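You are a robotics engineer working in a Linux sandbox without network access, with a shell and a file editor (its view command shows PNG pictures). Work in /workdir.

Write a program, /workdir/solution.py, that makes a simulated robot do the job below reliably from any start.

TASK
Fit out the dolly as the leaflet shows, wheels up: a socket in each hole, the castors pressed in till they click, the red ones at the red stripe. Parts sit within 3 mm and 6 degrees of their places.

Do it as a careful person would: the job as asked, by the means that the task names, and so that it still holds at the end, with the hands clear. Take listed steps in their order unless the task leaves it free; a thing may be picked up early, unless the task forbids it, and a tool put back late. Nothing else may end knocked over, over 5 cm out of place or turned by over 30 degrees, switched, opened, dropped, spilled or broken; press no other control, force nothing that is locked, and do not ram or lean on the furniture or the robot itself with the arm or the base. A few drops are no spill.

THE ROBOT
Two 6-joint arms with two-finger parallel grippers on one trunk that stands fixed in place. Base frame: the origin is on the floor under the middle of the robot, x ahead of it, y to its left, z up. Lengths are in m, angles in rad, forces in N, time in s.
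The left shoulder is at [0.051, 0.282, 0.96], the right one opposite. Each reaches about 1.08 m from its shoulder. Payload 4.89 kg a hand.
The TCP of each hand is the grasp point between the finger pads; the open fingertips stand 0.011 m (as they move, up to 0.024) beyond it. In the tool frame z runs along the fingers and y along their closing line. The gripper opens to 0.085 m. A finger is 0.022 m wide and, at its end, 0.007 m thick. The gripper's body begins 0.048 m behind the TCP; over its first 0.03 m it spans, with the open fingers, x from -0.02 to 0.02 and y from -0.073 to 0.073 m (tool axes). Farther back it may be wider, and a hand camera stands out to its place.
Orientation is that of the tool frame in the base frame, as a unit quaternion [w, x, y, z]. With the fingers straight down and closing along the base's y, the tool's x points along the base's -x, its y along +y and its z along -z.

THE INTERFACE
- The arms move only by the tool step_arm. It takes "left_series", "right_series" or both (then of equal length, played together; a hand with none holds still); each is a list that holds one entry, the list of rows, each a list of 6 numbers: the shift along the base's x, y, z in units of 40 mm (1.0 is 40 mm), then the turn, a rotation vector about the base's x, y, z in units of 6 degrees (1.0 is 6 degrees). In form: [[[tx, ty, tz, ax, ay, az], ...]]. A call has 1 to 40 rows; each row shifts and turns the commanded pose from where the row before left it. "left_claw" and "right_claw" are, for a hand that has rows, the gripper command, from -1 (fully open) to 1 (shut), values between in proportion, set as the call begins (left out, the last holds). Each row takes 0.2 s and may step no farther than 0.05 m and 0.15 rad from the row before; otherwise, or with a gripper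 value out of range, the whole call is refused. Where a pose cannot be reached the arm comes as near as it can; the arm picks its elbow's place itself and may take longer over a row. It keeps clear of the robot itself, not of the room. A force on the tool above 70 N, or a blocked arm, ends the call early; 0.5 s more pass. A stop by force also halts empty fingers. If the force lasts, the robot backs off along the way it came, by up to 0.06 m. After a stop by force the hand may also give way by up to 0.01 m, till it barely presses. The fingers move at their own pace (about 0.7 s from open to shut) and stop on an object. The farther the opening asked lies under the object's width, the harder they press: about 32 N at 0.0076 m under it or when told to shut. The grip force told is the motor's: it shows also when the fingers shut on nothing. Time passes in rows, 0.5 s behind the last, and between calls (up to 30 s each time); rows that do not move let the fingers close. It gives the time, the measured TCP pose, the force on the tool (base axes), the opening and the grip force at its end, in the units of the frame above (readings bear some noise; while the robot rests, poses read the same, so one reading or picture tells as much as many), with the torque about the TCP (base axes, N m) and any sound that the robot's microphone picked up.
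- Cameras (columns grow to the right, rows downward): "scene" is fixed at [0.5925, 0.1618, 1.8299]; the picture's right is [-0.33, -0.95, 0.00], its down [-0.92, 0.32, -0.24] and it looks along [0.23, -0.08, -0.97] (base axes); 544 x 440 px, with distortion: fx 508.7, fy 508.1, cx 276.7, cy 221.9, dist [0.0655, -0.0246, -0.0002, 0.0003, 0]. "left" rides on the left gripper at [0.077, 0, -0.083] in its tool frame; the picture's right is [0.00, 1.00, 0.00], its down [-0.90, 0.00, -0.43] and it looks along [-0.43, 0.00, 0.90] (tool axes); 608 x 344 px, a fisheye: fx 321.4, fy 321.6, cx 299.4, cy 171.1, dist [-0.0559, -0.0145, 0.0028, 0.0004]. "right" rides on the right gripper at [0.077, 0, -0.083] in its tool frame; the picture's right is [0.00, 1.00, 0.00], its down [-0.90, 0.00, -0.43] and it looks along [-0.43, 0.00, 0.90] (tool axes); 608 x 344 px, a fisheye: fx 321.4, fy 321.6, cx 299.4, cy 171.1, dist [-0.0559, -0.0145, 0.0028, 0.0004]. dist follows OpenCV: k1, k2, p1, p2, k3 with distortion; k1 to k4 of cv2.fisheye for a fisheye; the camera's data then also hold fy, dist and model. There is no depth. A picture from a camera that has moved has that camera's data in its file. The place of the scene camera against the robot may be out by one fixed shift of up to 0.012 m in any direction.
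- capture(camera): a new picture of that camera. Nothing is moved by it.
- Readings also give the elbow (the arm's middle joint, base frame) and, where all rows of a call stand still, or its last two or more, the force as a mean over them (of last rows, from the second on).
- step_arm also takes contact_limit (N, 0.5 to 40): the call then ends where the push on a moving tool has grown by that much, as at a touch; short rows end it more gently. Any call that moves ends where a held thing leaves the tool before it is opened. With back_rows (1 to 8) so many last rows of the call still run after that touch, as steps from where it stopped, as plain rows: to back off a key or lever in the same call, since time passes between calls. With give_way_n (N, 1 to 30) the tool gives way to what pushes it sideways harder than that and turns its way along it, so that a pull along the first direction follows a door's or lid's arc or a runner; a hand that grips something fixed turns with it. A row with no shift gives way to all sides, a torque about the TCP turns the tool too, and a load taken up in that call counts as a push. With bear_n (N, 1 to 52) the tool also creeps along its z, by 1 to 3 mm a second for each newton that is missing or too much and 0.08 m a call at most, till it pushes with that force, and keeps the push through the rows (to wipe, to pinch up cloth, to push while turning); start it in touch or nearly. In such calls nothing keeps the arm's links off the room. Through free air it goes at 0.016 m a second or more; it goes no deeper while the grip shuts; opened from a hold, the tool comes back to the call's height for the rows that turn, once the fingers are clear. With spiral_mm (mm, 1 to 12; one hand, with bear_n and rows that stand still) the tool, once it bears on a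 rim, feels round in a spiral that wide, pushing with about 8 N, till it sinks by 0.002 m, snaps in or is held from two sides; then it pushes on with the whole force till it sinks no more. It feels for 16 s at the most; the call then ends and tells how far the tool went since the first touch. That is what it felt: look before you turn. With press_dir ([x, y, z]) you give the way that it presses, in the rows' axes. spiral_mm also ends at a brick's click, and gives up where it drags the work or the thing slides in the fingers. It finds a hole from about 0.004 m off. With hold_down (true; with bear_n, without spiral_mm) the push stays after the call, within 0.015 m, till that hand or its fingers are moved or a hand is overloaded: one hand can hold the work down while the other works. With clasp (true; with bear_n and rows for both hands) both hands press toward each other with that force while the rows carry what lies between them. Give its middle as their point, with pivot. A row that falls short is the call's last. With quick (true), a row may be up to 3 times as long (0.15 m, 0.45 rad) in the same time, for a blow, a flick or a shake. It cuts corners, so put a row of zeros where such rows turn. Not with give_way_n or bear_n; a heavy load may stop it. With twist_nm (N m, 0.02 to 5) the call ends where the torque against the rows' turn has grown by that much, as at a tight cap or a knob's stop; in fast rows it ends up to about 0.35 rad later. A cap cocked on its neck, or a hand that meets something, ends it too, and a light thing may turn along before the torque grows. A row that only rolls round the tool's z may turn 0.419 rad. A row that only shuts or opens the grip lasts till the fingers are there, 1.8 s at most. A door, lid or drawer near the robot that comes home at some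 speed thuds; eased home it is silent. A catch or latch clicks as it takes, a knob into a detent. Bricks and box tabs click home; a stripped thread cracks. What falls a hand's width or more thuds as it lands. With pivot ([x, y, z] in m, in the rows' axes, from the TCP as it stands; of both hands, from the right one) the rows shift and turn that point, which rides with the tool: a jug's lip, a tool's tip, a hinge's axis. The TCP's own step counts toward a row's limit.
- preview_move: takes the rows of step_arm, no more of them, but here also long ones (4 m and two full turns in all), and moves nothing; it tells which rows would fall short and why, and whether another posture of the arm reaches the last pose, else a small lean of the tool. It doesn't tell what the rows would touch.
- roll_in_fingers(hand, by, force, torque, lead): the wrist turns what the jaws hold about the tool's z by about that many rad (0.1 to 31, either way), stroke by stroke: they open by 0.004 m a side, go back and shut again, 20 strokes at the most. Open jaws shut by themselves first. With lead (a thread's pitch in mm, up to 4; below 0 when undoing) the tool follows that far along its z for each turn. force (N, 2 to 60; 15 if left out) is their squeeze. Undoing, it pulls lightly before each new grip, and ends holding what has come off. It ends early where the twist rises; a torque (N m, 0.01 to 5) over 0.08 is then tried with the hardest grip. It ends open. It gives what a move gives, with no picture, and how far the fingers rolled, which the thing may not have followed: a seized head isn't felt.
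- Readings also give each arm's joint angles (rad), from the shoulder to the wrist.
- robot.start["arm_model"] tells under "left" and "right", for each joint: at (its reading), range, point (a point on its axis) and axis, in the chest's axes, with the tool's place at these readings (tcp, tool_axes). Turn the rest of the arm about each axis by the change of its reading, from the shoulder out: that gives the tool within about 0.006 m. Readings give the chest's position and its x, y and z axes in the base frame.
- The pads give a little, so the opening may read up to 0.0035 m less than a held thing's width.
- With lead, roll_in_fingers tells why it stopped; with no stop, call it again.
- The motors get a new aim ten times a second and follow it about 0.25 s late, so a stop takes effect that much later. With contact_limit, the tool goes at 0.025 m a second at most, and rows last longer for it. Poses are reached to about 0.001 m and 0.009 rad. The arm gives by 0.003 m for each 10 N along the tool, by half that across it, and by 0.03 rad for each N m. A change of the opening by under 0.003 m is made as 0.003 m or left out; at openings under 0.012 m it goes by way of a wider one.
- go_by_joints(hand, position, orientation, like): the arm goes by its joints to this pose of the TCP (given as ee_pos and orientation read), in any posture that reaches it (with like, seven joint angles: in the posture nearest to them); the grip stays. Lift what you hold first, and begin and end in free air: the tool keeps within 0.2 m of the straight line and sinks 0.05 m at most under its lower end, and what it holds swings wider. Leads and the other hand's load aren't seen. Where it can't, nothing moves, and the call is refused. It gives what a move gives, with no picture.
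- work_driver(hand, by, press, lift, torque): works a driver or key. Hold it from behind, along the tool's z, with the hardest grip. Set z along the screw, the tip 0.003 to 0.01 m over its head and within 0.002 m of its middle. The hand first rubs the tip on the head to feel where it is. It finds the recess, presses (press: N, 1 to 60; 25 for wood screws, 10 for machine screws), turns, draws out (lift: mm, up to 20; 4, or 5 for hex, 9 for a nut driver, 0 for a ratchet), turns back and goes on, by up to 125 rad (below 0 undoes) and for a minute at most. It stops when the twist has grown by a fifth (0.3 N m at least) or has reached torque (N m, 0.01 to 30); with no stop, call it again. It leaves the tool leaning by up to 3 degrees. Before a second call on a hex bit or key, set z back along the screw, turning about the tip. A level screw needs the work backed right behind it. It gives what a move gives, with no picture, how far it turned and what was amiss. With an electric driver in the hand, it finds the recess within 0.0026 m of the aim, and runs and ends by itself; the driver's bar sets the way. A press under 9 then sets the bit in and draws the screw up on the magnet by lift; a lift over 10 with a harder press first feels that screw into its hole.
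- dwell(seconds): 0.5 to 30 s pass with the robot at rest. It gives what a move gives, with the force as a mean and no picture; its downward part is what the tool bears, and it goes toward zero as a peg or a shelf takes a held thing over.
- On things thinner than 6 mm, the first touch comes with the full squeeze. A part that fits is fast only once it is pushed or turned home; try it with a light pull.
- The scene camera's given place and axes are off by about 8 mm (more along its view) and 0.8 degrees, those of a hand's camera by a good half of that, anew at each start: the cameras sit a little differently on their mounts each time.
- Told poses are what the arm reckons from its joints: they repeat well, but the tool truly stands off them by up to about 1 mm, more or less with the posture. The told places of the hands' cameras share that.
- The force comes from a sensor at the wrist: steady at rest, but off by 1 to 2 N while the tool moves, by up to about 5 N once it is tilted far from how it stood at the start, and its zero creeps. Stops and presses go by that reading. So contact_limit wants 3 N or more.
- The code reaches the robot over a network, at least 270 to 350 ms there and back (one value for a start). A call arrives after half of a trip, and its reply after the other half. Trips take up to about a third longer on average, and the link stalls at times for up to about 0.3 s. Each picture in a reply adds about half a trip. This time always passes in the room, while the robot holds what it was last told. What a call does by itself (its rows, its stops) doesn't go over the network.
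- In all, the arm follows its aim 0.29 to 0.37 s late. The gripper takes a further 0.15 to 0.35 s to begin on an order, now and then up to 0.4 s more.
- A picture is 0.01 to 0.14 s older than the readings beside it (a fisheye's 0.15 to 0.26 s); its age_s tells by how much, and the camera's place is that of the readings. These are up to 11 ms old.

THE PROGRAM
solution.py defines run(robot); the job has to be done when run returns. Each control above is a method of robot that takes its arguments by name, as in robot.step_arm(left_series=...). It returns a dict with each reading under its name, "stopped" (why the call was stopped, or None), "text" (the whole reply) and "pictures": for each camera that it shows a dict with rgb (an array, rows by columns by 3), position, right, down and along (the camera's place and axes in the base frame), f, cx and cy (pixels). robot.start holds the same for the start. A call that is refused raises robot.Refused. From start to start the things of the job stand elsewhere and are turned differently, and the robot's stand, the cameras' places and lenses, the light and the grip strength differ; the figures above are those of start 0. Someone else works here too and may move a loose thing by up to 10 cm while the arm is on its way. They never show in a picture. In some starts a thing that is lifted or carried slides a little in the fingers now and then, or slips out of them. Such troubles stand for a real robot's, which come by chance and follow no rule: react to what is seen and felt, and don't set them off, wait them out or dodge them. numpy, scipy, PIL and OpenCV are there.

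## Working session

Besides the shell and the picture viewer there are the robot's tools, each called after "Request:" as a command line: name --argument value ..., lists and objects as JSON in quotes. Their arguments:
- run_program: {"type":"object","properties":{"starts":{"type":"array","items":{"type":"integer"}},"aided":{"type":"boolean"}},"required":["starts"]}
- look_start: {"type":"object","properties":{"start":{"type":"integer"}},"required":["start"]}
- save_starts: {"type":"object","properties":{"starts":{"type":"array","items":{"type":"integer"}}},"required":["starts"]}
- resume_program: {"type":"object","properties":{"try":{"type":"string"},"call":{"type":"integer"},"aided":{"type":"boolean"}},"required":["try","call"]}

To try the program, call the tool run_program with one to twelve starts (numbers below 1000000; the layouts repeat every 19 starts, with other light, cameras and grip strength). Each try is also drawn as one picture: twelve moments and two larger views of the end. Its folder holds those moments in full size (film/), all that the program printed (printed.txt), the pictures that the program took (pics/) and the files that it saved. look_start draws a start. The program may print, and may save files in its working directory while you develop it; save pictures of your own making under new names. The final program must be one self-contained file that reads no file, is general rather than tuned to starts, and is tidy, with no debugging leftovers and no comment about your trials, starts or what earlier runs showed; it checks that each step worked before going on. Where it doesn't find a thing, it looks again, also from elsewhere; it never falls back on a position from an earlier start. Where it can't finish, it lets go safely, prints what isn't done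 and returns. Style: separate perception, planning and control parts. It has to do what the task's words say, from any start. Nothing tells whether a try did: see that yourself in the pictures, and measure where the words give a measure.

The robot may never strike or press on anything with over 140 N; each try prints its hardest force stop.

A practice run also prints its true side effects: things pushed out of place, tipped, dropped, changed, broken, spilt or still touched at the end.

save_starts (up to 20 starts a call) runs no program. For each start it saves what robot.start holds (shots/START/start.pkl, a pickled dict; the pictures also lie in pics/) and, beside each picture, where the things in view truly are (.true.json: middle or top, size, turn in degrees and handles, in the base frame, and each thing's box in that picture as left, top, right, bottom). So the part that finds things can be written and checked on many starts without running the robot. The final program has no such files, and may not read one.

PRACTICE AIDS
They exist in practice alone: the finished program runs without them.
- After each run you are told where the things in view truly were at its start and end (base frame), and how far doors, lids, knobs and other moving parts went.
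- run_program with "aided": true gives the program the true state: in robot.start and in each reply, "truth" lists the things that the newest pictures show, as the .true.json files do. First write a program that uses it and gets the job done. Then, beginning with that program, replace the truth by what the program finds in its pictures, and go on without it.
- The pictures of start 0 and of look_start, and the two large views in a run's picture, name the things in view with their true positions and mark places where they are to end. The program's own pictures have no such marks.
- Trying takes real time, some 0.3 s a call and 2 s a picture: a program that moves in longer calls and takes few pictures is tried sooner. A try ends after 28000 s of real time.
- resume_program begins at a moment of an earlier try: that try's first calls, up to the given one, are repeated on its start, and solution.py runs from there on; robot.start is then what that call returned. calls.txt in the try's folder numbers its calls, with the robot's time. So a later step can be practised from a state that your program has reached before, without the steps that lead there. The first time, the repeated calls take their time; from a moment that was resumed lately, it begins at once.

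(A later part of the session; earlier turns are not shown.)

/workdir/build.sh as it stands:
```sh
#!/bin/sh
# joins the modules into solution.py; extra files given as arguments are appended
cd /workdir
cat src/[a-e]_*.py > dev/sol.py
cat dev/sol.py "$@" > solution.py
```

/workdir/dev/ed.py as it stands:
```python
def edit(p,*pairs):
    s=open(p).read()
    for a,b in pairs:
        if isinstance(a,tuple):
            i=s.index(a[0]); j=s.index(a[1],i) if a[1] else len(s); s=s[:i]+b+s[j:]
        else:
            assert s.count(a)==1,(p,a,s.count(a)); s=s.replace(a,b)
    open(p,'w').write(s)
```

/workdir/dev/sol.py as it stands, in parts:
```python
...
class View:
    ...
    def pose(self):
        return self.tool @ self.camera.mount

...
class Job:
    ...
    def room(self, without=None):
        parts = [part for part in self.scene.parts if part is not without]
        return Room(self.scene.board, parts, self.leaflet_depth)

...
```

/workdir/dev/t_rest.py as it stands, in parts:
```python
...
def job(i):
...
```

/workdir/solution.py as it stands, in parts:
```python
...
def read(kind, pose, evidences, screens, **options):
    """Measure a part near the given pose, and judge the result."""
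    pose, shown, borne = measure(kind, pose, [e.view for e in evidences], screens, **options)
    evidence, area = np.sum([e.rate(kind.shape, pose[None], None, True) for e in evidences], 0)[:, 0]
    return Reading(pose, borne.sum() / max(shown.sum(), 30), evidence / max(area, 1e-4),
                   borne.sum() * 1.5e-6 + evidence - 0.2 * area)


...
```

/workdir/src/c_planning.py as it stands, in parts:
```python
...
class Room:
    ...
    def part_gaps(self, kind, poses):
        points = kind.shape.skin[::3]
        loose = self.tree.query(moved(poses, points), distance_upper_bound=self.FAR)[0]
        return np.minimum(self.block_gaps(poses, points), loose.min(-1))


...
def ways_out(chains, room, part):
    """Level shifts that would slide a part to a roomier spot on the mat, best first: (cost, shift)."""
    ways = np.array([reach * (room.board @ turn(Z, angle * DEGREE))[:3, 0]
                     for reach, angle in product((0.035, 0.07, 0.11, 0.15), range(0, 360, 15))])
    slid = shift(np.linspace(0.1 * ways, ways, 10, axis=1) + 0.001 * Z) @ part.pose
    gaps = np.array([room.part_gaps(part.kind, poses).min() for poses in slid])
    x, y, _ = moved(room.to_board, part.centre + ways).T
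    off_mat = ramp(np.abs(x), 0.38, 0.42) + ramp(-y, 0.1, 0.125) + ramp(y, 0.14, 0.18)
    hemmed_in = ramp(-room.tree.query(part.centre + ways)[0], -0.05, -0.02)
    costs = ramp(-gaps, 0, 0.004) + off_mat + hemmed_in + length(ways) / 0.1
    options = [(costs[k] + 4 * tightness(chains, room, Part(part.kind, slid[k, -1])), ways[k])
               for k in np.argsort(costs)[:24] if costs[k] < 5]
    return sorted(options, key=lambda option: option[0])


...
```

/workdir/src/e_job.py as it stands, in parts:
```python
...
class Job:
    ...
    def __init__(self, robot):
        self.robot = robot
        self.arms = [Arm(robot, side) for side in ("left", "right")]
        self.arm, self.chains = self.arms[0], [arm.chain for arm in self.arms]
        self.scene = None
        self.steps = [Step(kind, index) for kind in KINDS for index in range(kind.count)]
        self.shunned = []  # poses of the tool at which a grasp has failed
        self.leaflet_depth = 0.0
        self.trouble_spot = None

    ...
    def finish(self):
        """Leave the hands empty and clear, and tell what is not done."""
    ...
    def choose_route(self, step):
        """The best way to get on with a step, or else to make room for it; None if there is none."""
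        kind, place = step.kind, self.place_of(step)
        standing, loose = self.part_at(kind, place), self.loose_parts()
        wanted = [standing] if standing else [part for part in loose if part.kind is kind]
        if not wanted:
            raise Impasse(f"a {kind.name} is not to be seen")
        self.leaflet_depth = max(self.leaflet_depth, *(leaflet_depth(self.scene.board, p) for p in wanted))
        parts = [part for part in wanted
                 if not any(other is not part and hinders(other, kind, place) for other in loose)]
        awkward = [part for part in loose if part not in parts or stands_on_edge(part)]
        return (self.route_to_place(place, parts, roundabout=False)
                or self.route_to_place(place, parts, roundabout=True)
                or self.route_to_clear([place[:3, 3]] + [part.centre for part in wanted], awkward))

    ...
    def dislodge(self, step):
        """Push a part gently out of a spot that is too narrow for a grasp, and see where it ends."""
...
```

```bash
cd /workdir && python - <<'E'
import sys; sys.path.insert(0,'dev')
from ed import edit
edit('src/c_planning.py',
('''    ways = np.array([reach * (room.board''','''    if room.part_gaps(part.kind, part.pose[None])[0] < -0.004:  # it stands in a hole
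        return []
    ways = np.array([reach * (room.board'''))
E
sed -n '/NUDGE socket \[251/,/NUDGE socket \[ -3/p' runs/034_start171/log.txt | grep -v "still red\|still grey\|held \|reg \[.*xx" | cut -c1-125 | head -60
```

```text
Looking: NUDGE socket [251.  -4.  25.] [12. 45.] lean 0 #66
    #71 r [ 0.8584 -0.1536  0.7916] F [-0.2, 0.0, 0.3] w 0.0 stopped in row 12 (right hand): the force on the tool changed by
    still socket 2.6 0.12
    still socket 2.2 0.56
    socket [0.26  0.016 0.016] 0.70 0.83 rests
#80 t319 take socket [239. -93.  27.] right cost 1.3 w28 lean 20
    still socket 0.9 0.60
         err [ 0.6 -0.3 -1. ] yaw 0 tilt 0/0 reg [ 0.3  0.1 -0.5]
         err [ 1.   0.3 -1. ] yaw 0 tilt 0/0 | before err [ 0.8  0.6 -1.3] yaw 0 tilt 0/0
         err [ 0.3  0.1 -1.4] yaw 0 tilt 1/0 | before err [ 0.3  0.3 -1.4] yaw 0 tilt 0/0
    lowered True calls 1 left -1.6 [-0.4  0.1]
    leave hole [108.  66.  28.] lean 21 F [1.1 0.2 2.6]
    still socket 0.6 0.58
         err [-0.7 -1.6  1.3] yaw 0 tilt 1/0 reg [ 0.2 -0.1 -0.9]
#96 t362 take socket [109.  65.  35.] right cost 2.4 w28 lean 20
    still socket 0.2 0.69
         err [-1.7 -2.1  2.3] yaw 0 tilt 1/0 reg [ 0.1 -0.2 -1. ]
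Looking again: the fingers did not shut on the socket as they should.
    still socket 1.6 0.72
    still socket 3.2 0.60
    still socket 5.3 0.67
    socket [0.052 0.2   0.032] 0.20 0.81 
    socket [0.052 0.224 0.016] 0.14 0.70 rests
    socket [0.108 0.064 0.048] 0.69 0.72 rests
#111 t408 take socket [-218. -107.   26.] left cost 0.8 w28 lean 0
    still socket 0.3 0.69
         err [ 0.6 -1.  -1. ] yaw 0 tilt 0/0 reg [0.1 0.2 0.1]
         err [-0.2  0.1 -1.5] yaw 0 tilt 0/0 | before err [-0.2  0.2 -1.4] yaw 0 tilt 0/0
         err [ 0.5  0.  -1.7] yaw 0 tilt 0/0 | before err [ 0.7  0.  -1.6] yaw 0 tilt 0/0
    lowered True calls 1 left -0.5 [-0.2 -0.3]
    leave hole [-108.  -66.   28.] lean 0 F [-0.9 -0.3  3.2]
    still socket 0.4 0.78
         err [ 0.8 -0.7 -1.3] yaw 0 tilt 0/0 reg [0.6 0.8 0.1]
#128 t462 take socket [263.  26.  18.] right cost 8.2 w30 lean 24
    still socket 0.6 0.40
         err [-0.5  1.8  1.7] yaw 0 tilt 68/72 reg [ 0.3 -0.4 -1.1]
Looking again: the socket is not where it was.
    still socket 1.5 0.74
    socket [0.26  0.016 0.016] 0.69 0.80 rests
#138 t490 take socket [266.  26.  16.] right cost 7.8 w30 lean 20
    still socket 0.2 0.60
         err [-0.2 -0.4 -0. ] yaw 0 tilt 72/72 reg [ 0.3 -0.5 -1. ]
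    #151 r [0.8286 0.0959 0.8184] F [0.4, -0.1, 1.2] w 0.03 stopped in row 10 (right hand): the force on the tool changed by 
    leave lying [ -4. -24.  43.] lean 18 F [ 0.4 -0.1  1.2]
    still socket 1.7 0.69
    still socket 1.1 0.75
    still socket 1.5 0.74
    still socket 4.8 0.31
    socket [0.052 0.216 0.016] 0.14 0.78 rests
    socket [0.044 0.192 0.032] 0.11 0.78 rests
    socket [-0.044  0.208  0.024] 0.16 0.87 
    socket [ 0.004 -0.016  0.048] 0.73 0.64 rests
Looking: NUDGE socket [ -3. -22.  42.] [ 45. -12.] lean 0 #160
```

```bash
cd /workdir && ./build.sh && (python -m pyflakes solution.py || true) 2>&1 | head; awk 'length>110{print FILENAME": "FNR}' solution.py; wc -l solution.py; grep -n -i -E "truth|pickle|open\(|practice|debug|\btry [0-9]|start [0-9]|TODO|earlier|trial" solution.py; grep -n "print(" solution.py; python - <<'E'
import ast,re,collections
s=open('/workdir/solution.py').read(); t=ast.parse(s)
names=set()
for n in ast.walk(t):
    if isinstance(n,(ast.FunctionDef,ast.ClassDef)): names.add(n.name)
    if isinstance(n,ast.Name) and isinstance(n.ctx,ast.Store): names.add(n.id)
    if isinstance(n,ast.Attribute) and isinstance(n.ctx,ast.Store): names.add(n.attr)
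    if isinstance(n,ast.alias): names.add(n.asname or n.name)
    if isinstance(n,ast.arg): names.add(n.arg)
c=collections.Counter(re.findall(r'\w+',s))
print('used once:',[n for n in names if c[n]==1])
E
sed -n '/^def tightness/,/^def hinders/p' solution.py; sed -n '/    def advance/,/    def take/p' solution.py
```

```text
python3.13: No module named pyflakes
2216 solution.py
1808:                print(f"Looking again: {setback}.")
1815:                print(f"Searching the whole bench: {impasse}.")
1826:                print(f"Not done: {step.kind.name} {step.index + 1} of {step.kind.count}.")
2215:        print(f"Stopping: {reason}.")
used once: []
def tightness(chains, room, part):
    """1 if a part lies in a spot that leaves no room for any grasp; toward 0 the more there are."""
    costs = Station(part.kind, part.pose).stances(chains, room, grasps_for(part.kind))[0]
    return 1 / (1 + np.isfinite(costs).sum() / 6)


def ways_out(chains, room, part):
    """Level shifts that would slide a part to a roomier spot on the mat, best first: (cost, shift)."""
    if room.part_gaps(part.kind, part.pose[None])[0] < -0.004:  # it stands in a hole
        return []
    ways = np.array([reach * (room.board @ turn(Z, angle * DEGREE))[:3, 0]
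                     for reach, angle in product((0.035, 0.07, 0.11, 0.15), range(0, 360, 15))])
    slid = shift(np.linspace(0.1 * ways, ways, 10, axis=1) + 0.001 * Z) @ part.pose
    gaps = np.array([room.part_gaps(part.kind, poses).min() for poses in slid])
    x, y, _ = moved(room.to_board, part.centre + ways).T
    off_mat = ramp(np.abs(x), 0.38, 0.42) + ramp(-y, 0.1, 0.125) + ramp(y, 0.14, 0.18)
    hemmed_in = ramp(-room.tree.query(part.centre + ways)[0], -0.05, -0.02)
    costs = ramp(-gaps, 0, 0.004) + off_mat + hemmed_in + length(ways) / 0.1
    options = [(costs[k] + 4 * tightness(chains, room, Part(part.kind, slid[k, -1])), ways[k])
               for k in np.argsort(costs)[:24] if costs[k] < 5]
    return sorted(options, key=lambda option: option[0])


def poses_behind(part, ahead):
    """Poses of the shut hand from which it would meet a part, moving level in that direction."""
    middle, skin = spot(part.pose, part.kind.shape.middle), moved(part.pose, part.kind.shape.skin)
    across = np.cross(Z, ahead)
    for level, aside in product(skin[:, 2].min() + np.arange(0.005, 0.04, 0.01), (0, 0.007, -0.007)):
        tip = np.r_[middle[:2], level] + aside * across
        met = skin[(np.abs((skin - tip) @ across) < 0.01) & (skin[:, 2] > level + 0.005)]
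        if len(met):
            tip += (((met - tip) @ ahead).min() - 0.022) * ahead
            for closing, lean, roll in product((ahead, across), (0, 20, -20, 40, -40), (0, 180)):
                yield pinch(tip, closing, 0, lean, roll, 0), 50 * (level - skin[:, 2].min() + abs(aside))


def find_nudge(chains, room, full_room, part, shunned):
    """The best push along a way out: (arm, the tool's first pose, its stroke), or None.

    The full room is the one that holds the part itself.
    """
    best, least = None, np.inf
    for cost, way in ways_out(chains, room, part):
        if cost > least:
            break
        tools, costs = map(np.array, zip(*poses_behind(part, unit(way))))
        stroke = way + 0.012 * unit(way)
        costs = cost + costs + tilt(-tools[:, :3, 2]) + shunning(tools, shunned) + np.max(
            [stance_costs(chains, room if share else full_room, shift(share * stroke) @ tools, 0, 0.001)
             for share in np.linspace(0, 1, 7)], 0)
        if costs.min() < least:
            arm, k = np.unravel_index(costs.argmin(), costs.shape)
            best, least = (arm, tools[k], stroke), costs.min()
    return best


def leaflet_depth(board, part):
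    """How far behind its nearest likely place the leaflet must stand, for a part to lie where it does."""
    x, y, _ = moved(inverse(board) @ part.pose, part.kind.shape.skin).T
    return min((y - LEAFLET_BLOCKS[0, 0, 1])[np.abs(x) < 0.2].max(initial=0), 0.05)


def hinders(part, kind, place):
    def advance(self, step):
        """Bring a part one move nearer to the step's place."""
        step.clicked = False
        route = self.choose_route(step)
        if route is None:
            return self.dislodge(step)
        self.use(self.arms[route.arm])
        self.arm.heard("snap")
        self.take(route)
        station = self.swivel(route) if route.in_socket else None
        if station is None:
            self.lift(route)
            station = self.deliver(route)
        if station.pressed:
            seated = self.arm.drift @ station.pose @ inverse(self.arm.load.pose)
            step.clicked = self.arm.press_to_click(seated[2, 3])
        self.leave(station)

    def choose_nudge(self, step):
        """A part that may hold up the step, the one in the tightest spot first, and how to push it."""
        place = self.place_of(step)[:3, 3]
        parts = [part for part in self.loose_parts()
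                 if part.kind is step.kind or length(part.centre - place) < 0.1]
        for part in sorted(parts, key=lambda part: -tightness(self.chains, self.room(part), part)):
            nudge = find_nudge(self.chains, self.room(part), self.room(), part, self.shunned)
            if nudge is not None:
                return part, *nudge
        raise Impasse(f"a {step.kind.name} cannot be brought to its place")

    def dislodge(self, step):
        """Push a part gently out of a spot that is too narrow for a grasp, and see where it ends."""
        part, index, tool, stroke = self.choose_nudge(step)
        arm = self.arms[index]
        self.use(arm)
        self.trouble_spot = part.centre + stroke / 2
        self.shunned.append(tool)
        if not self.travel(tool @ shift(-BACK_OFF * Z), opening=0):
            raise Setback(f"the hand did not get to the {part.kind.name}")
        self.look()
        if arm.feel_to(arm.drift @ tool, stride=0.004):
            arm.feel_to(shift(stroke) @ arm.pose, 8)
            arm.push(-0.006 * unit(stroke))
        arm.feel_to(arm.pose @ shift(-BACK_OFF * Z), 10)
        self.look_again()

    def take(self, route):
```

```bash
cd /workdir && python - <<'E'
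import sys; sys.path.insert(0,'dev')
from ed import edit
edit('src/c_planning.py',
('def leaflet_depth(board, part):','def least_leaflet_depth(board, part):'),
('''    """Poses of the shut hand from which it would meet a part, moving level in that direction."""''',
 '''    """Poses from which the shut hand would meet a part when it moves ahead, each with its cost."""'''))
edit('src/e_job.py',
('''        self.leaflet_depth = max(self.leaflet_depth, *(leaflet_depth(self.scene.board, p) for p in wanted))
''','''        for part in wanted:
            self.leaflet_depth = max(self.leaflet_depth, least_leaflet_depth(self.scene.board, part))
'''),
('''        self.leaflet_depth = 0.0
''','''        self.leaflet_depth = 0.0  # how far behind its nearest likely place it is known to stand
'''),
('''        if route is None:
            return self.dislodge(step)
''','''        if route is None:
            self.dislodge(step)
            return
'''),
('''        print(f"Stopping: {reason}.")
    job.finish()
''','''        print(f"Stopping: {reason}.")
    finally:
        job.finish()
'''))
E
./build.sh && awk 'length>110{print FNR}' solution.py; python -c "import solution" && tail -12 solution.py && md5sum solution.py && cp solution.py dev/final_v1.py; cd dev; export OMP_NUM_THREADS=1; python t_nudge.py 339 631 793 109
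```

```text
            arm.feel_to(arm.pose @ shift(-0.05 * Z), 10)
        arm.load = None


def run(robot):
    job = Job(robot)
    try:
        job.do()
    except (Impasse, robot.Refused) as reason:
        print(f"Stopping: {reason}.")
    finally:
        job.finish()
7d0f3749a8bb802b69971ef40181ae62  solution.py
339 g (-163,14,24) >(-31,117) l0 3s (-188,124,25) ok
631 r (192,182,12) ok
793 r (257,33,26) >(0,82) l20 2s (262,93,24) ok
109 s (273,-32,14) >(0,-82) l0 4s (272,-105,14) ok
```

Request:
run_program --starts '[300,301,302,303,304,305,306,307,308,309,310,311]'

```text
start 300: the program ran to its end; ended at 856 s after 305 calls; force stops 0; side effects: none; picture: runs/035_start300/film.png
truly, at the start (base frame, m): castor socket middle [0.865, 0.179, 0.767], turned 39.0 degrees; castor socket middle [0.717, 0.205, 0.767], turned 20.0 degrees; castor socket middle [0.95, -0.173, 0.767], turned -179.0 degrees; castor socket middle [0.763, -0.185, 0.763], turned -179.0 degrees; grey castor middle [0.895, 0.299, 0.801], turned -90.0 degrees; grey castor middle [0.816, 0.373, 0.768], turned 115.0 degrees; red braked castor middle [0.969, -0.273, 0.767], turned 2.0 degrees; red braked castor middle [0.764, -0.246, 0.778], turned 4.0 degrees; dolly deck middle [0.855, 0.0, 0.766], turned -90.0 degrees; green work board middle [0.855, 0.0, 0.761], turned -90.0 degrees
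truly, at the end (base frame, m): castor socket middle [0.921, 0.108, 0.774], turned -31.0 degrees; castor socket middle [0.789, -0.108, 0.774], turned 84.0 degrees; castor socket middle [0.921, -0.108, 0.774], turned 156.0 degrees; castor socket middle [0.789, 0.108, 0.774], turned 133.0 degrees; grey castor middle [0.921, 0.097, 0.809], turned -90.0 degrees; grey castor middle [0.789, 0.097, 0.809], turned -90.0 degrees; red braked castor middle [0.789, -0.125, 0.809], turned -89.0 degrees; red braked castor middle [0.921, -0.125, 0.809], turned -90.0 degrees
Looking again: the fingers did not shut on the socket as they should.

start 301: the program ran to its end; ended at 630 s after 232 calls; force stops 0; side effects: none; picture: runs/035_start301/film.png
truly, at the start (base frame, m): castor socket middle [0.825, 0.231, 0.767], turned 126.0 degrees; castor socket middle [0.675, 0.273, 0.767], turned 67.0 degrees; castor socket middle [0.873, -0.224, 0.767], turned -40.0 degrees; castor socket middle [0.681, -0.213, 0.767], turned -127.0 degrees; grey castor middle [0.845, 0.349, 0.801], turned -90.0 degrees; grey castor middle [0.667, 0.337, 0.768], turned 116.0 degrees; red braked castor middle [0.848, -0.283, 0.794], turned 56.0 degrees; red braked castor middle [0.75, -0.305, 0.767], turned 27.0 degrees; dolly deck middle [0.805, 0.05, 0.766], turned -90.0 degrees; green work board middle [0.805, 0.05, 0.761], turned -90.0 degrees
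truly, at the end (base frame, m): castor socket middle [0.871, 0.158, 0.774], turned -136.0 degrees; castor socket middle [0.739, 0.158, 0.774], turned 9.0 degrees; castor socket middle [0.871, -0.058, 0.774], turned -74.0 degrees; castor socket middle [0.739, -0.059, 0.774], turned 25.0 degrees; grey castor middle [0.871, 0.147, 0.809], turned -90.0 degrees; grey castor middle [0.739, 0.146, 0.809], turned -90.0 degrees; red braked castor middle [0.871, -0.075, 0.809], turned -90.0 degrees; red braked castor middle [0.739, -0.076, 0.809], turned -90.0 degrees

start 302: the program ran to its end; ended at 766 s after 278 calls; force stops 0; side effects: none; picture: runs/035_start302/film.png
truly, at the start (base frame, m): castor socket middle [0.845, 0.365, 0.767], turned -90.0 degrees; castor socket middle [0.745, 0.331, 0.767], turned 33.0 degrees; castor socket middle [0.814, -0.098, 0.767], turned -172.0 degrees; castor socket middle [0.714, -0.078, 0.767], turned 83.0 degrees; grey castor middle [0.845, 0.449, 0.801], turned -90.0 degrees; grey castor middle [0.699, 0.432, 0.768], turned 20.0 degrees; red braked castor middle [0.907, -0.18, 0.767], turned 98.0 degrees; red braked castor middle [0.726, -0.217, 0.767], turned 80.0 degrees; dolly deck middle [0.805, 0.15, 0.766], turned -90.0 degrees; green work board middle [0.805, 0.15, 0.761], turned -90.0 degrees
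truly, at the end (base frame, m): castor socket middle [0.871, 0.258, 0.774], turned 150.0 degrees; castor socket middle [0.739, 0.258, 0.774], turned -65.0 degrees; castor socket middle [0.871, 0.041, 0.774], turned -174.0 degrees; castor socket middle [0.739, 0.041, 0.774], turned 114.0 degrees; grey castor middle [0.871, 0.246, 0.809], turned -90.0 degrees; grey castor middle [0.739, 0.246, 0.809], turned -89.0 degrees; red braked castor middle [0.739, 0.024, 0.809], turned -91.0 degrees; red braked castor middle [0.871, 0.024, 0.809], turned -90.0 degrees
Looking again: the grey castor has left the fingers.

start 303: the program ran to its end; ended at 855 s after 291 calls; force stops 0; side effects: none; picture: runs/035_start303/film.png
truly, at the start (base frame, m): castor socket middle [0.845, 0.265, 0.767], turned -90.0 degrees; castor socket middle [0.662, 0.25, 0.767], turned 180.0 degrees; castor socket middle [0.897, -0.233, 0.767], turned 70.0 degrees; castor socket middle [0.76, -0.207, 0.767], turned 93.0 degrees; grey castor middle [0.845, 0.349, 0.801], turned -90.0 degrees; grey castor middle [0.696, 0.334, 0.768], turned 165.0 degrees; red braked castor middle [0.764, -0.313, 0.767], turned 144.0 degrees; red braked castor middle [0.677, -0.285, 0.767], turned 128.0 degrees; dolly deck middle [0.805, 0.05, 0.766], turned -90.0 degrees; green work board middle [0.805, 0.05, 0.761], turned -90.0 degrees
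truly, at the end (base frame, m): castor socket middle [0.871, 0.158, 0.774], turned 15.0 degrees; castor socket middle [0.739, -0.059, 0.774], turned -136.0 degrees; castor socket middle [0.872, -0.058, 0.774], turned 95.0 degrees; castor socket middle [0.739, 0.157, 0.774], turned -110.0 degrees; grey castor middle [0.871, 0.146, 0.809], turned -90.0 degrees; grey castor middle [0.739, 0.146, 0.809], turned -91.0 degrees; red braked castor middle [0.872, -0.076, 0.809], turned -90.0 degrees; red braked castor middle [0.74, -0.076, 0.809], turned -90.0 degrees
Looking again: the fingers did not shut on the socket as they should.

start 304: the program ran to its end; ended at 690 s after 244 calls; force stops 0; side effects: none; picture: runs/035_start304/film.png
truly, at the start (base frame, m): castor socket middle [0.895, 0.315, 0.767], turned -90.0 degrees; castor socket middle [0.748, 0.318, 0.767], turned -165.0 degrees; castor socket middle [0.851, -0.152, 0.767], turned 50.0 degrees; castor socket middle [0.762, -0.139, 0.767], turned 12.0 degrees; grey castor middle [0.895, 0.399, 0.801], turned -90.0 degrees; grey castor middle [0.834, 0.474, 0.768], turned -142.0 degrees; red braked castor middle [0.838, -0.28, 0.767], turned -49.0 degrees; red braked castor middle [0.76, -0.308, 0.767], turned -65.0 degrees
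truly, at the end (base frame, m): castor socket middle [0.921, 0.208, 0.774], turned -178.0 degrees; castor socket middle [0.789, 0.208, 0.774], turned 71.0 degrees; castor socket middle [0.921, -0.008, 0.774], turned 138.0 degrees; castor socket middle [0.789, -0.008, 0.774], turned -179.0 degrees; grey castor middle [0.921, 0.197, 0.809], turned -90.0 degrees; grey castor middle [0.79, 0.197, 0.809], turned -89.0 degrees; red braked castor middle [0.789, -0.025, 0.809], turned -90.0 degrees; red braked castor middle [0.922, -0.025, 0.809], turned -87.0 degrees

start 305: the program ran to its end; ended at 804 s after 294 calls; force stops 0; side effects: none; picture: runs/035_start305/film.png
truly, at the start (base frame, m): castor socket middle [0.945, 0.165, 0.767], turned -90.0 degrees; castor socket middle [0.765, 0.133, 0.767], turned -10.0 degrees; castor socket middle [0.87, -0.31, 0.767], turned -26.0 degrees; castor socket middle [0.806, -0.264, 0.767], turned 113.0 degrees; grey castor middle [0.873, 0.321, 0.768], turned 84.0 degrees; grey castor middle [0.783, 0.262, 0.768], turned 131.0 degrees; red braked castor middle [0.937, -0.41, 0.767], turned 45.0 degrees; red braked castor middle [0.812, -0.45, 0.767], turned -178.0 degrees; dolly deck middle [0.905, -0.05, 0.766], turned -90.0 degrees
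truly, at the end (base frame, m): castor socket middle [0.971, 0.057, 0.774], turned -102.0 degrees; castor socket middle [0.971, -0.159, 0.774], turned 75.0 degrees; castor socket middle [0.839, -0.158, 0.774], turned -61.0 degrees; grey castor middle [0.839, 0.047, 0.809], turned -91.0 degrees; grey castor middle [0.971, 0.046, 0.809], turned -91.0 degrees; red braked castor middle [0.839, -0.175, 0.809], turned -90.0 degrees; red braked castor middle [0.971, -0.176, 0.809], turned -89.0 degrees

start 306: the program ran to its end; ended at 669 s after 251 calls; force stops 0; side effects: none; picture: runs/035_start306/film.png
truly, at the start (base frame, m): castor socket middle [0.895, 0.265, 0.767], turned -90.0 degrees; castor socket middle [0.805, 0.265, 0.767], turned -90.0 degrees; castor socket middle [0.859, -0.213, 0.767], turned -82.0 degrees; castor socket middle [0.748, -0.24, 0.767], turned -150.0 degrees; grey castor middle [0.895, 0.349, 0.801], turned -90.0 degrees; grey castor middle [0.764, 0.411, 0.774], turned -145.0 degrees; red braked castor middle [0.951, -0.298, 0.767], turned -46.0 degrees; red braked castor middle [0.842, -0.337, 0.767], turned -95.0 degrees; dolly deck middle [0.855, 0.05, 0.766], turned -90.0 degrees; green work board middle [0.855, 0.05, 0.761], turned -90.0 degrees
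truly, at the end (base frame, m): castor socket middle [0.921, 0.157, 0.774], turned -35.0 degrees; castor socket middle [0.789, 0.158, 0.774], turned -71.0 degrees; castor socket middle [0.92, -0.059, 0.774], turned -137.0 degrees; castor socket middle [0.788, -0.059, 0.774], turned -97.0 degrees; grey castor middle [0.921, 0.146, 0.809], turned -89.0 degrees; grey castor middle [0.789, 0.146, 0.809], turned -89.0 degrees; red braked castor middle [0.789, -0.076, 0.809], turned -90.0 degrees; red braked castor middle [0.921, -0.076, 0.809], turned -90.0 degrees
Looking again: the grey castor is not where it was.

start 307: the program ran to its end; ended at 1219 s after 481 calls; force stops 0; side effects: none; picture: runs/035_start307/film.png
truly, at the start (base frame, m): castor socket middle [0.845, 0.215, 0.767], turned -90.0 degrees; castor socket middle [0.716, 0.195, 0.767], turned 109.0 degrees; castor socket middle [0.836, -0.252, 0.767], turned 58.0 degrees; castor socket middle [0.701, -0.254, 0.767], turned -18.0 degrees; grey castor middle [0.845, 0.299, 0.801], turned -90.0 degrees; grey castor middle [0.765, 0.354, 0.768], turned -115.0 degrees; red braked castor middle [0.949, -0.31, 0.767], turned -34.0 degrees; red braked castor middle [0.789, -0.383, 0.767], turned -174.0 degrees
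truly, at the end (base frame, m): castor socket middle [0.871, 0.107, 0.774], turned -16.0 degrees; castor socket middle [0.738, 0.107, 0.774], turned -72.0 degrees; castor socket middle [0.87, -0.109, 0.774], turned 105.0 degrees; castor socket middle [0.738, -0.109, 0.774], turned 44.0 degrees; grey castor middle [0.871, 0.096, 0.809], turned -89.0 degrees; grey castor middle [0.739, 0.096, 0.809], turned -89.0 degrees; red braked castor middle [0.871, -0.126, 0.809], turned -89.0 degrees; red braked castor middle [0.738, -0.126, 0.809], turned -90.0 degrees
Looking again: the socket does not go into its hole.
Looking again: the socket does not show where it was left.
Looking again: the red castor is not where it was.

start 308: the program ran to its end; ended at 937 s after 324 calls; force stops 0; side effects: none; picture: runs/035_start308/film.png
truly, at the start (base frame, m): castor socket middle [0.845, 0.265, 0.767], turned -90.0 degrees; castor socket middle [0.755, 0.265, 0.767], turned -90.0 degrees; castor socket middle [0.87, -0.206, 0.767], turned -27.0 degrees; castor socket middle [0.698, -0.134, 0.767], turned 82.0 degrees; grey castor middle [0.821, 0.415, 0.768], turned 74.0 degrees; grey castor middle [0.703, 0.336, 0.768], turned -172.0 degrees; red braked castor middle [0.891, -0.298, 0.767], turned 71.0 degrees; red braked castor middle [0.681, -0.263, 0.767], turned 132.0 degrees; dolly deck middle [0.805, 0.05, 0.766], turned -90.0 degrees; green work board middle [0.805, 0.05, 0.761], turned -90.0 degrees
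truly, at the end (base frame, m): castor socket middle [0.871, 0.158, 0.774], turned 26.0 degrees; castor socket middle [0.739, 0.158, 0.774], turned 30.0 degrees; castor socket middle [0.871, -0.058, 0.774], turned -65.0 degrees; castor socket middle [0.739, -0.057, 0.774], turned 140.0 degrees; grey castor middle [0.739, 0.147, 0.809], turned -90.0 degrees; grey castor middle [0.871, 0.147, 0.809], turned -90.0 degrees; red braked castor middle [0.871, -0.075, 0.809], turned -91.0 degrees; red braked castor middle [0.74, -0.075, 0.809], turned -87.0 degrees

start 309: the program ran to its end; ended at 684 s after 245 calls; force stops 0; side effects: none; picture: runs/035_start309/film.png
truly, at the start (base frame, m): castor socket middle [0.845, 0.315, 0.767], turned -90.0 degrees; castor socket middle [0.673, 0.292, 0.767], turned -46.0 degrees; castor socket middle [0.895, -0.119, 0.767], turned 28.0 degrees; castor socket middle [0.828, -0.148, 0.767], turned 107.0 degrees; grey castor middle [0.845, 0.399, 0.801], turned -90.0 degrees; grey castor middle [0.726, 0.352, 0.768], turned -115.0 degrees; red braked castor middle [0.899, -0.292, 0.767], turned -147.0 degrees; red braked castor middle [0.723, -0.29, 0.767], turned 12.0 degrees; dolly deck middle [0.805, 0.1, 0.766], turned -90.0 degrees
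truly, at the end (base frame, m): castor socket middle [0.871, 0.208, 0.774], turned 144.0 degrees; castor socket middle [0.739, 0.208, 0.774], turned 11.0 degrees; castor socket middle [0.87, -0.009, 0.774], turned 38.0 degrees; castor socket middle [0.739, -0.009, 0.774], turned 65.0 degrees; grey castor middle [0.871, 0.196, 0.809], turned -89.0 degrees; grey castor middle [0.739, 0.196, 0.809], turned -90.0 degrees; red braked castor middle [0.871, -0.026, 0.809], turned -89.0 degrees; red braked castor middle [0.739, -0.026, 0.809], turned -90.0 degrees

start 310: the program ran to its end; ended at 925 s after 323 calls; force stops 0; side effects: none; picture: runs/035_start310/film.png
truly, at the start (base frame, m): castor socket middle [0.845, 0.215, 0.767], turned -90.0 degrees; castor socket middle [0.747, 0.177, 0.767], turned -131.0 degrees; castor socket middle [0.898, -0.185, 0.767], turned 0.0 degrees; castor socket middle [0.755, -0.215, 0.767], turned -90.0 degrees; grey castor middle [0.78, 0.366, 0.768], turned -131.0 degrees; grey castor middle [0.721, 0.278, 0.768], turned 26.0 degrees; red braked castor middle [0.907, -0.261, 0.767], turned 95.0 degrees; red braked castor middle [0.731, -0.363, 0.767], turned 37.0 degrees
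truly, at the end (base frame, m): castor socket middle [0.872, 0.107, 0.774], turned 40.0 degrees; castor socket middle [0.74, 0.108, 0.774], turned -119.0 degrees; castor socket middle [0.871, -0.109, 0.774], turned 68.0 degrees; castor socket middle [0.739, -0.108, 0.774], turned 85.0 degrees; grey castor middle [0.872, 0.096, 0.809], turned -90.0 degrees; grey castor middle [0.74, 0.097, 0.809], turned -89.0 degrees; red braked castor middle [0.739, -0.125, 0.809], turned -90.0 degrees; red braked castor middle [0.871, -0.126, 0.809], turned -90.0 degrees
Looking again: it does not show how the socket is held.
Looking again: the grey castor has left the fingers.
Looking again: the grey castor is not where it was.

start 311: the program ran to its end; ended at 588 s after 217 calls; force stops 0; side effects: none; picture: runs/035_start311/film.png
truly, at the start (base frame, m): castor socket middle [0.845, 0.365, 0.767], turned -90.0 degrees; castor socket middle [0.672, 0.283, 0.767], turned 125.0 degrees; castor socket middle [0.919, -0.067, 0.767], turned 147.0 degrees; castor socket middle [0.736, -0.033, 0.767], turned 158.0 degrees; grey castor middle [0.845, 0.449, 0.801], turned -90.0 degrees; grey castor middle [0.682, 0.442, 0.768], turned -73.0 degrees; red braked castor middle [0.938, -0.162, 0.767], turned -96.0 degrees; red braked castor middle [0.765, -0.233, 0.767], turned 159.0 degrees; dolly deck middle [0.805, 0.15, 0.766], turned -90.0 degrees
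truly, at the end (base frame, m): castor socket middle [0.871, 0.258, 0.774], turned 101.0 degrees; castor socket middle [0.739, 0.258, 0.774], turned -55.0 degrees; castor socket middle [0.739, 0.042, 0.774], turned 179.0 degrees; castor socket middle [0.871, 0.042, 0.774], turned -122.0 degrees; grey castor middle [0.871, 0.247, 0.809], turned -90.0 degrees; grey castor middle [0.739, 0.247, 0.809], turned -89.0 degrees; red braked castor middle [0.739, 0.025, 0.809], turned -90.0 degrees; red braked castor middle [0.871, 0.025, 0.809], turned -89.0 degrees
```

```bash
cd /workdir && md5sum solution.py dev/final_v1.py && wc -l solution.py && ls runs | tail -15 && cat runs/035_start307/printed.txt | head -60
```

```text
7d0f3749a8bb802b69971ef40181ae62  solution.py
7d0f3749a8bb802b69971ef40181ae62  dev/final_v1.py
2219 solution.py
034_start173
034_start174
034_start175
035_start300
035_start301
035_start302
035_start303
035_start304
035_start305
035_start306
035_start307
035_start308
035_start309
035_start310
035_start311
Looking again: the socket does not go into its hole.
Looking again: the socket does not show where it was left.
Looking again: the red castor is not where it was.
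```

View /workdir/runs/035_start307/film.png

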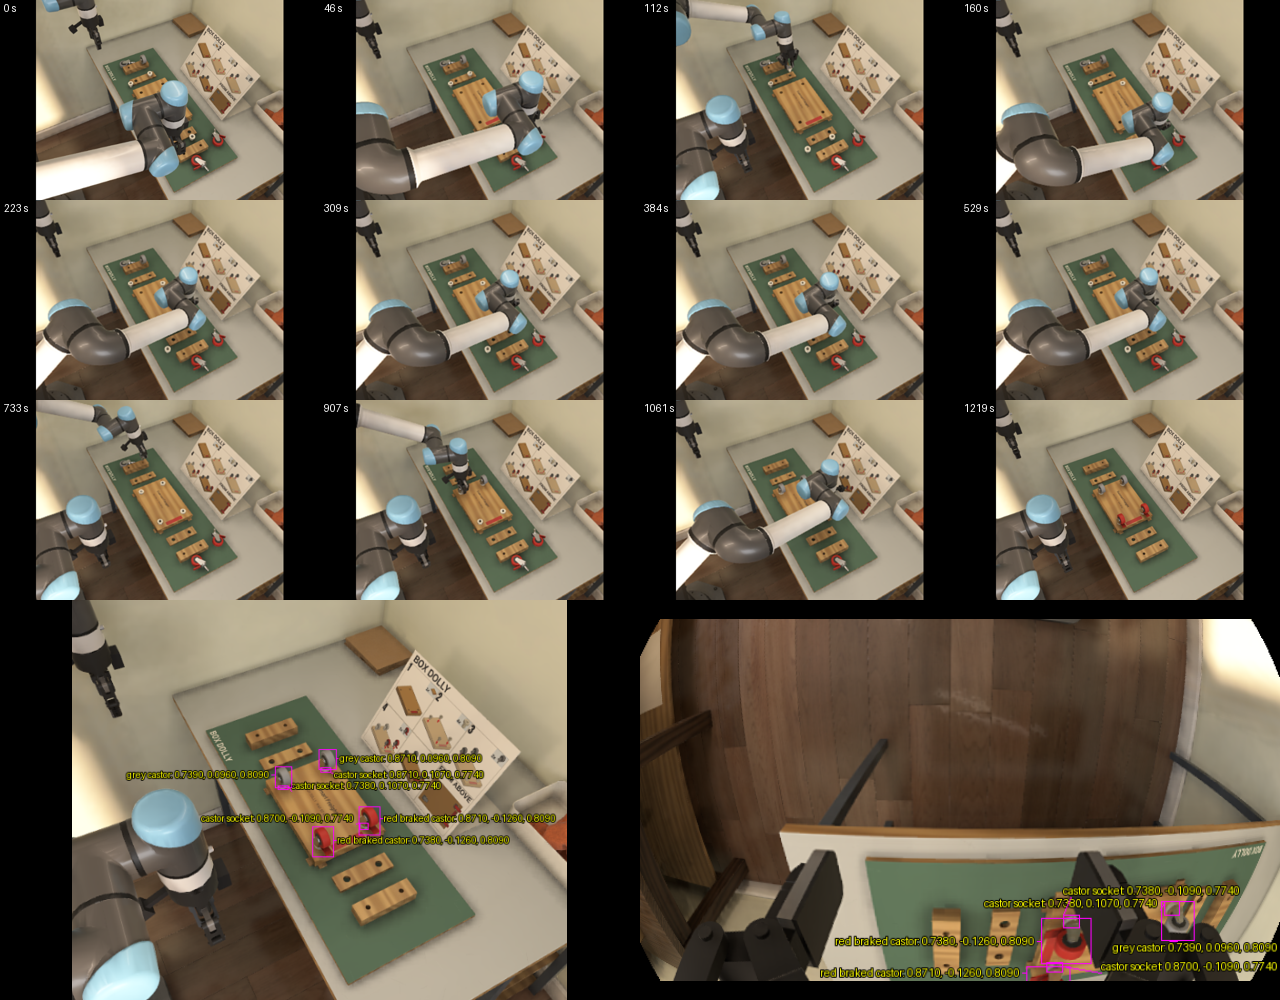

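```bash
cd /workdir && ls runs/035_start307 && wc -l runs/035_start307/calls.txt && sed -n 60,260p runs/035_start307/calls.txt | cut -c1-140
```

```text
calls.txt
film
film.png
pics
printed.txt
solution.py
481 runs/035_start307/calls.txt
60 182.0 s step_arm
61 183.9 s step_arm
62 186.3 s step_arm
63 187.9 s step_arm
64 189.8 s step_arm
65 192.2 s step_arm
66 194.0 s step_arm
67 195.9 s step_arm
68 198.3 s step_arm
69 200.2 s step_arm
70 202.0 s step_arm
71 204.4 s step_arm
72 206.2 s step_arm
73 208.1 s step_arm
74 210.7 s step_arm
75 212.4 s step_arm
76 214.3 s step_arm
77 217.0 s step_arm
78 218.7 s step_arm
79 220.5 s step_arm
80 223.2 s step_arm
81 224.8 s step_arm
82 226.7 s step_arm
83 229.3 s step_arm
84 231.0 s step_arm
85 232.8 s step_arm
86 235.5 s step_arm
87 237.1 s step_arm
88 239.0 s step_arm
89 241.7 s step_arm
90 243.4 s step_arm
91 245.3 s step_arm
92 247.1 s step_arm
93 249.0 s step_arm
94 251.2 s step_arm
95 253.1 s step_arm
96 253.6 s capture
97 255.6 s step_arm
98 256.0 s capture
99 258.3 s step_arm
100 260.5 s step_arm
101 262.4 s step_arm
102 264.8 s step_arm
103 266.6 s step_arm
104 268.4 s step_arm
105 270.9 s step_arm
106 272.6 s step_arm
107 274.5 s step_arm
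108 276.9 s step_arm
109 278.7 s step_arm
110 280.6 s step_arm
111 283.1 s step_arm
112 284.7 s step_arm
113 286.6 s step_arm
114 289.0 s step_arm
115 290.7 s step_arm
116 292.5 s step_arm
117 295.0 s step_arm
118 296.7 s step_arm
119 298.5 s step_arm
120 301.1 s step_arm
121 303.0 s step_arm
122 304.9 s step_arm
123 307.6 s step_arm
124 309.3 s step_arm
125 311.2 s step_arm
126 313.8 s step_arm
127 315.6 s step_arm
128 317.4 s step_arm
129 320.0 s step_arm
130 321.9 s step_arm
131 323.7 s step_arm
132 326.4 s step_arm
133 328.0 s step_arm
134 329.9 s step_arm
135 332.5 s step_arm
136 334.3 s step_arm
137 336.1 s step_arm
138 337.9 s step_arm
139 339.8 s step_arm
140 342.1 s step_arm
141 344.0 s step_arm
142 344.3 s capture
143 346.4 s step_arm
144 346.9 s capture
145 349.2 s step_arm
146 351.5 s step_arm
147 353.3 s step_arm
148 355.7 s step_arm
149 357.4 s step_arm
150 359.2 s step_arm
151 361.6 s step_arm
152 363.3 s step_arm
153 365.2 s step_arm
154 367.7 s step_arm
155 369.5 s step_arm
156 371.3 s step_arm
157 373.9 s step_arm
158 375.7 s step_arm
159 377.6 s step_arm
160 380.0 s step_arm
161 381.8 s step_arm
162 383.7 s step_arm
163 386.1 s step_arm
164 387.8 s step_arm
165 389.7 s step_arm
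166 392.3 s step_arm
167 394.1 s step_arm
168 395.9 s step_arm
169 398.6 s step_arm
170 400.3 s step_arm
171 402.2 s step_arm
172 404.8 s step_arm
173 406.7 s step_arm
174 408.6 s step_arm
175 411.2 s step_arm
176 413.0 s step_arm
177 414.9 s step_arm
178 416.7 s step_arm
179 418.3 s step_arm
180 420.1 s step_arm
181 422.8 s step_arm
182 424.6 s step_arm
183 426.4 s step_arm
184 429.1 s step_arm
185 430.8 s step_arm
186 432.6 s step_arm
187 434.6 s step_arm
188 436.4 s step_arm
189 438.6 s step_arm
190 440.5 s step_arm
191 440.9 s capture
192 444.4 s step_arm
193 446.7 s step_arm
194 449.0 s step_arm
195 453.7 s step_arm
196 457.1 s step_arm
197 459.6 s step_arm
198 459.9 s capture
199 464.6 s step_arm
200 465.0 s capture
201 472.5 s step_arm
202 472.9 s capture
203 480.0 s step_arm
204 480.4 s capture
205 483.8 s step_arm
206 487.6 s step_arm
207 489.8 s step_arm
208 493.5 s step_arm
209 495.4 s step_arm
210 495.8 s capture
211 500.6 s step_arm
212 502.4 s step_arm
213 502.8 s capture
214 505.0 s step_arm
215 507.0 s step_arm
216 508.9 s step_arm
217 511.3 s step_arm
218 513.0 s step_arm
219 514.8 s step_arm
220 517.3 s step_arm
221 518.9 s step_arm
222 520.8 s step_arm
223 523.2 s step_arm
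224 525.0 s step_arm
225 526.8 s step_arm
226 528.6 s step_arm
227 530.2 s step_arm
228 532.1 s step_arm
229 534.6 s step_arm
230 536.2 s step_arm
231 538.1 s step_arm
232 540.5 s step_arm
233 542.3 s step_arm
234 544.1 s step_arm
235 546.8 s step_arm
236 548.6 s step_arm
237 550.5 s step_arm
238 553.1 s step_arm
239 554.9 s step_arm
240 556.7 s step_arm
241 559.4 s step_arm
242 561.0 s step_arm
243 562.9 s step_arm
244 565.5 s step_arm
245 567.5 s step_arm
246 569.3 s step_arm
247 571.2 s step_arm
248 574.4 s step_arm
249 576.3 s step_arm
250 578.2 s step_arm
251 580.6 s step_arm
252 585.3 s step_arm
253 585.7 s capture
254 589.4 s step_arm
255 591.8 s step_arm
256 592.1 s capture
257 596.8 s step_arm
258 597.2 s capture
259 604.7 s step_arm
260 605.1 s capture
```

```bash
cd /workdir && wc -l src/*.py && grep -n "^def \|^class \|    def " src/d_*.py src/e_*.py
```

```text
   372 src/a_models.py
   692 src/b_perception.py
   545 src/c_planning.py
   143 src/d_control.py
   467 src/e_job.py
  2219 total
src/d_control.py:7:class Arm:
src/d_control.py:16:    def __init__(self, robot, side):
src/d_control.py:25:    def take_readings(self, reply):
src/d_control.py:34:    def heard(self, word):
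src/d_control.py:41:    def height(self):
src/d_control.py:45:    def holds(self):
src/d_control.py:48:    def play(self, rows, opening=None, **options):
src/d_control.py:59:    def follow(self, path, stride=0.035, swing=0.13, **options):
src/d_control.py:76:    def go(self, pose, **options):
src/d_control.py:79:    def is_at(self, pose):
src/d_control.py:83:    def grip(self, opening):
src/d_control.py:86:    def feel_to(self, pose, limit=6.0, stride=0.005):
src/d_control.py:90:    def push(self, *offsets):
src/d_control.py:98:    def way_out(self, rest):
src/d_control.py:103:    def ease_off(self, rest):
src/d_control.py:110:    def lower_into(self, floor, inside):
src/d_control.py:131:    def press_to_click(self, floor):
src/d_control.py:141:    def view(self):
src/e_job.py:7:class Setback(Exception):
src/e_job.py:11:class Impasse(Exception):
src/e_job.py:24:class Step:
src/e_job.py:31:class Job:
src/e_job.py:34:    def __init__(self, robot):
src/e_job.py:44:    def do(self):
src/e_job.py:67:    def finish(self):
src/e_job.py:78:    def place_of(self, step):
src/e_job.py:81:    def part_at(self, kind, place):
src/e_job.py:86:    def is_done(self, step):
src/e_job.py:95:    def heed_pops(self):
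src/e_job.py:102:    def room(self, without=None):
src/e_job.py:106:    def use(self, arm):
src/e_job.py:112:    def arms_in_turn(self):
src/e_job.py:115:    def rest(self):
src/e_job.py:120:    def path_to(self, goal, opening=None):
src/e_job.py:124:    def travel(self, goal, opening=None):
src/e_job.py:139:    def look(self):
src/e_job.py:145:    def visit(self, arm, wishes):
src/e_job.py:155:    def find_everything(self):
src/e_job.py:175:    def views_from_afar(self, nod):
src/e_job.py:183:    def search(self, views, surveys):
src/e_job.py:190:    def look_again(self):
src/e_job.py:199:    def search_afresh(self):
src/e_job.py:206:    def inspect(self):
src/e_job.py:213:    def loose_parts(self):
src/e_job.py:217:    def route(self, part, goals, stops):
src/e_job.py:220:    def resting_places(self, part):
src/e_job.py:225:    def choose_route(self, step):
src/e_job.py:241:    def route_to_place(self, place, parts, roundabout):
src/e_job.py:252:    def route_to_clear(self, spots, parts):
src/e_job.py:265:    def advance(self, step):
src/e_job.py:284:    def choose_nudge(self, step):
src/e_job.py:295:    def dislodge(self, step):
src/e_job.py:311:    def take(self, route):
src/e_job.py:334:    def check_load(self, route):
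src/e_job.py:347:    def lift(self, route):
src/e_job.py:356:    def swivel(self, route):
src/e_job.py:364:        def way_to(station):
src/e_job.py:382:    def hover_over_station(self, route):
src/e_job.py:401:    def deliver(self, route):
src/e_job.py:418:    def let_go(self):
src/e_job.py:426:    def leave(self, station):
src/e_job.py:442:    def free_hand(self):
src/e_job.py:460:def run(robot):
```

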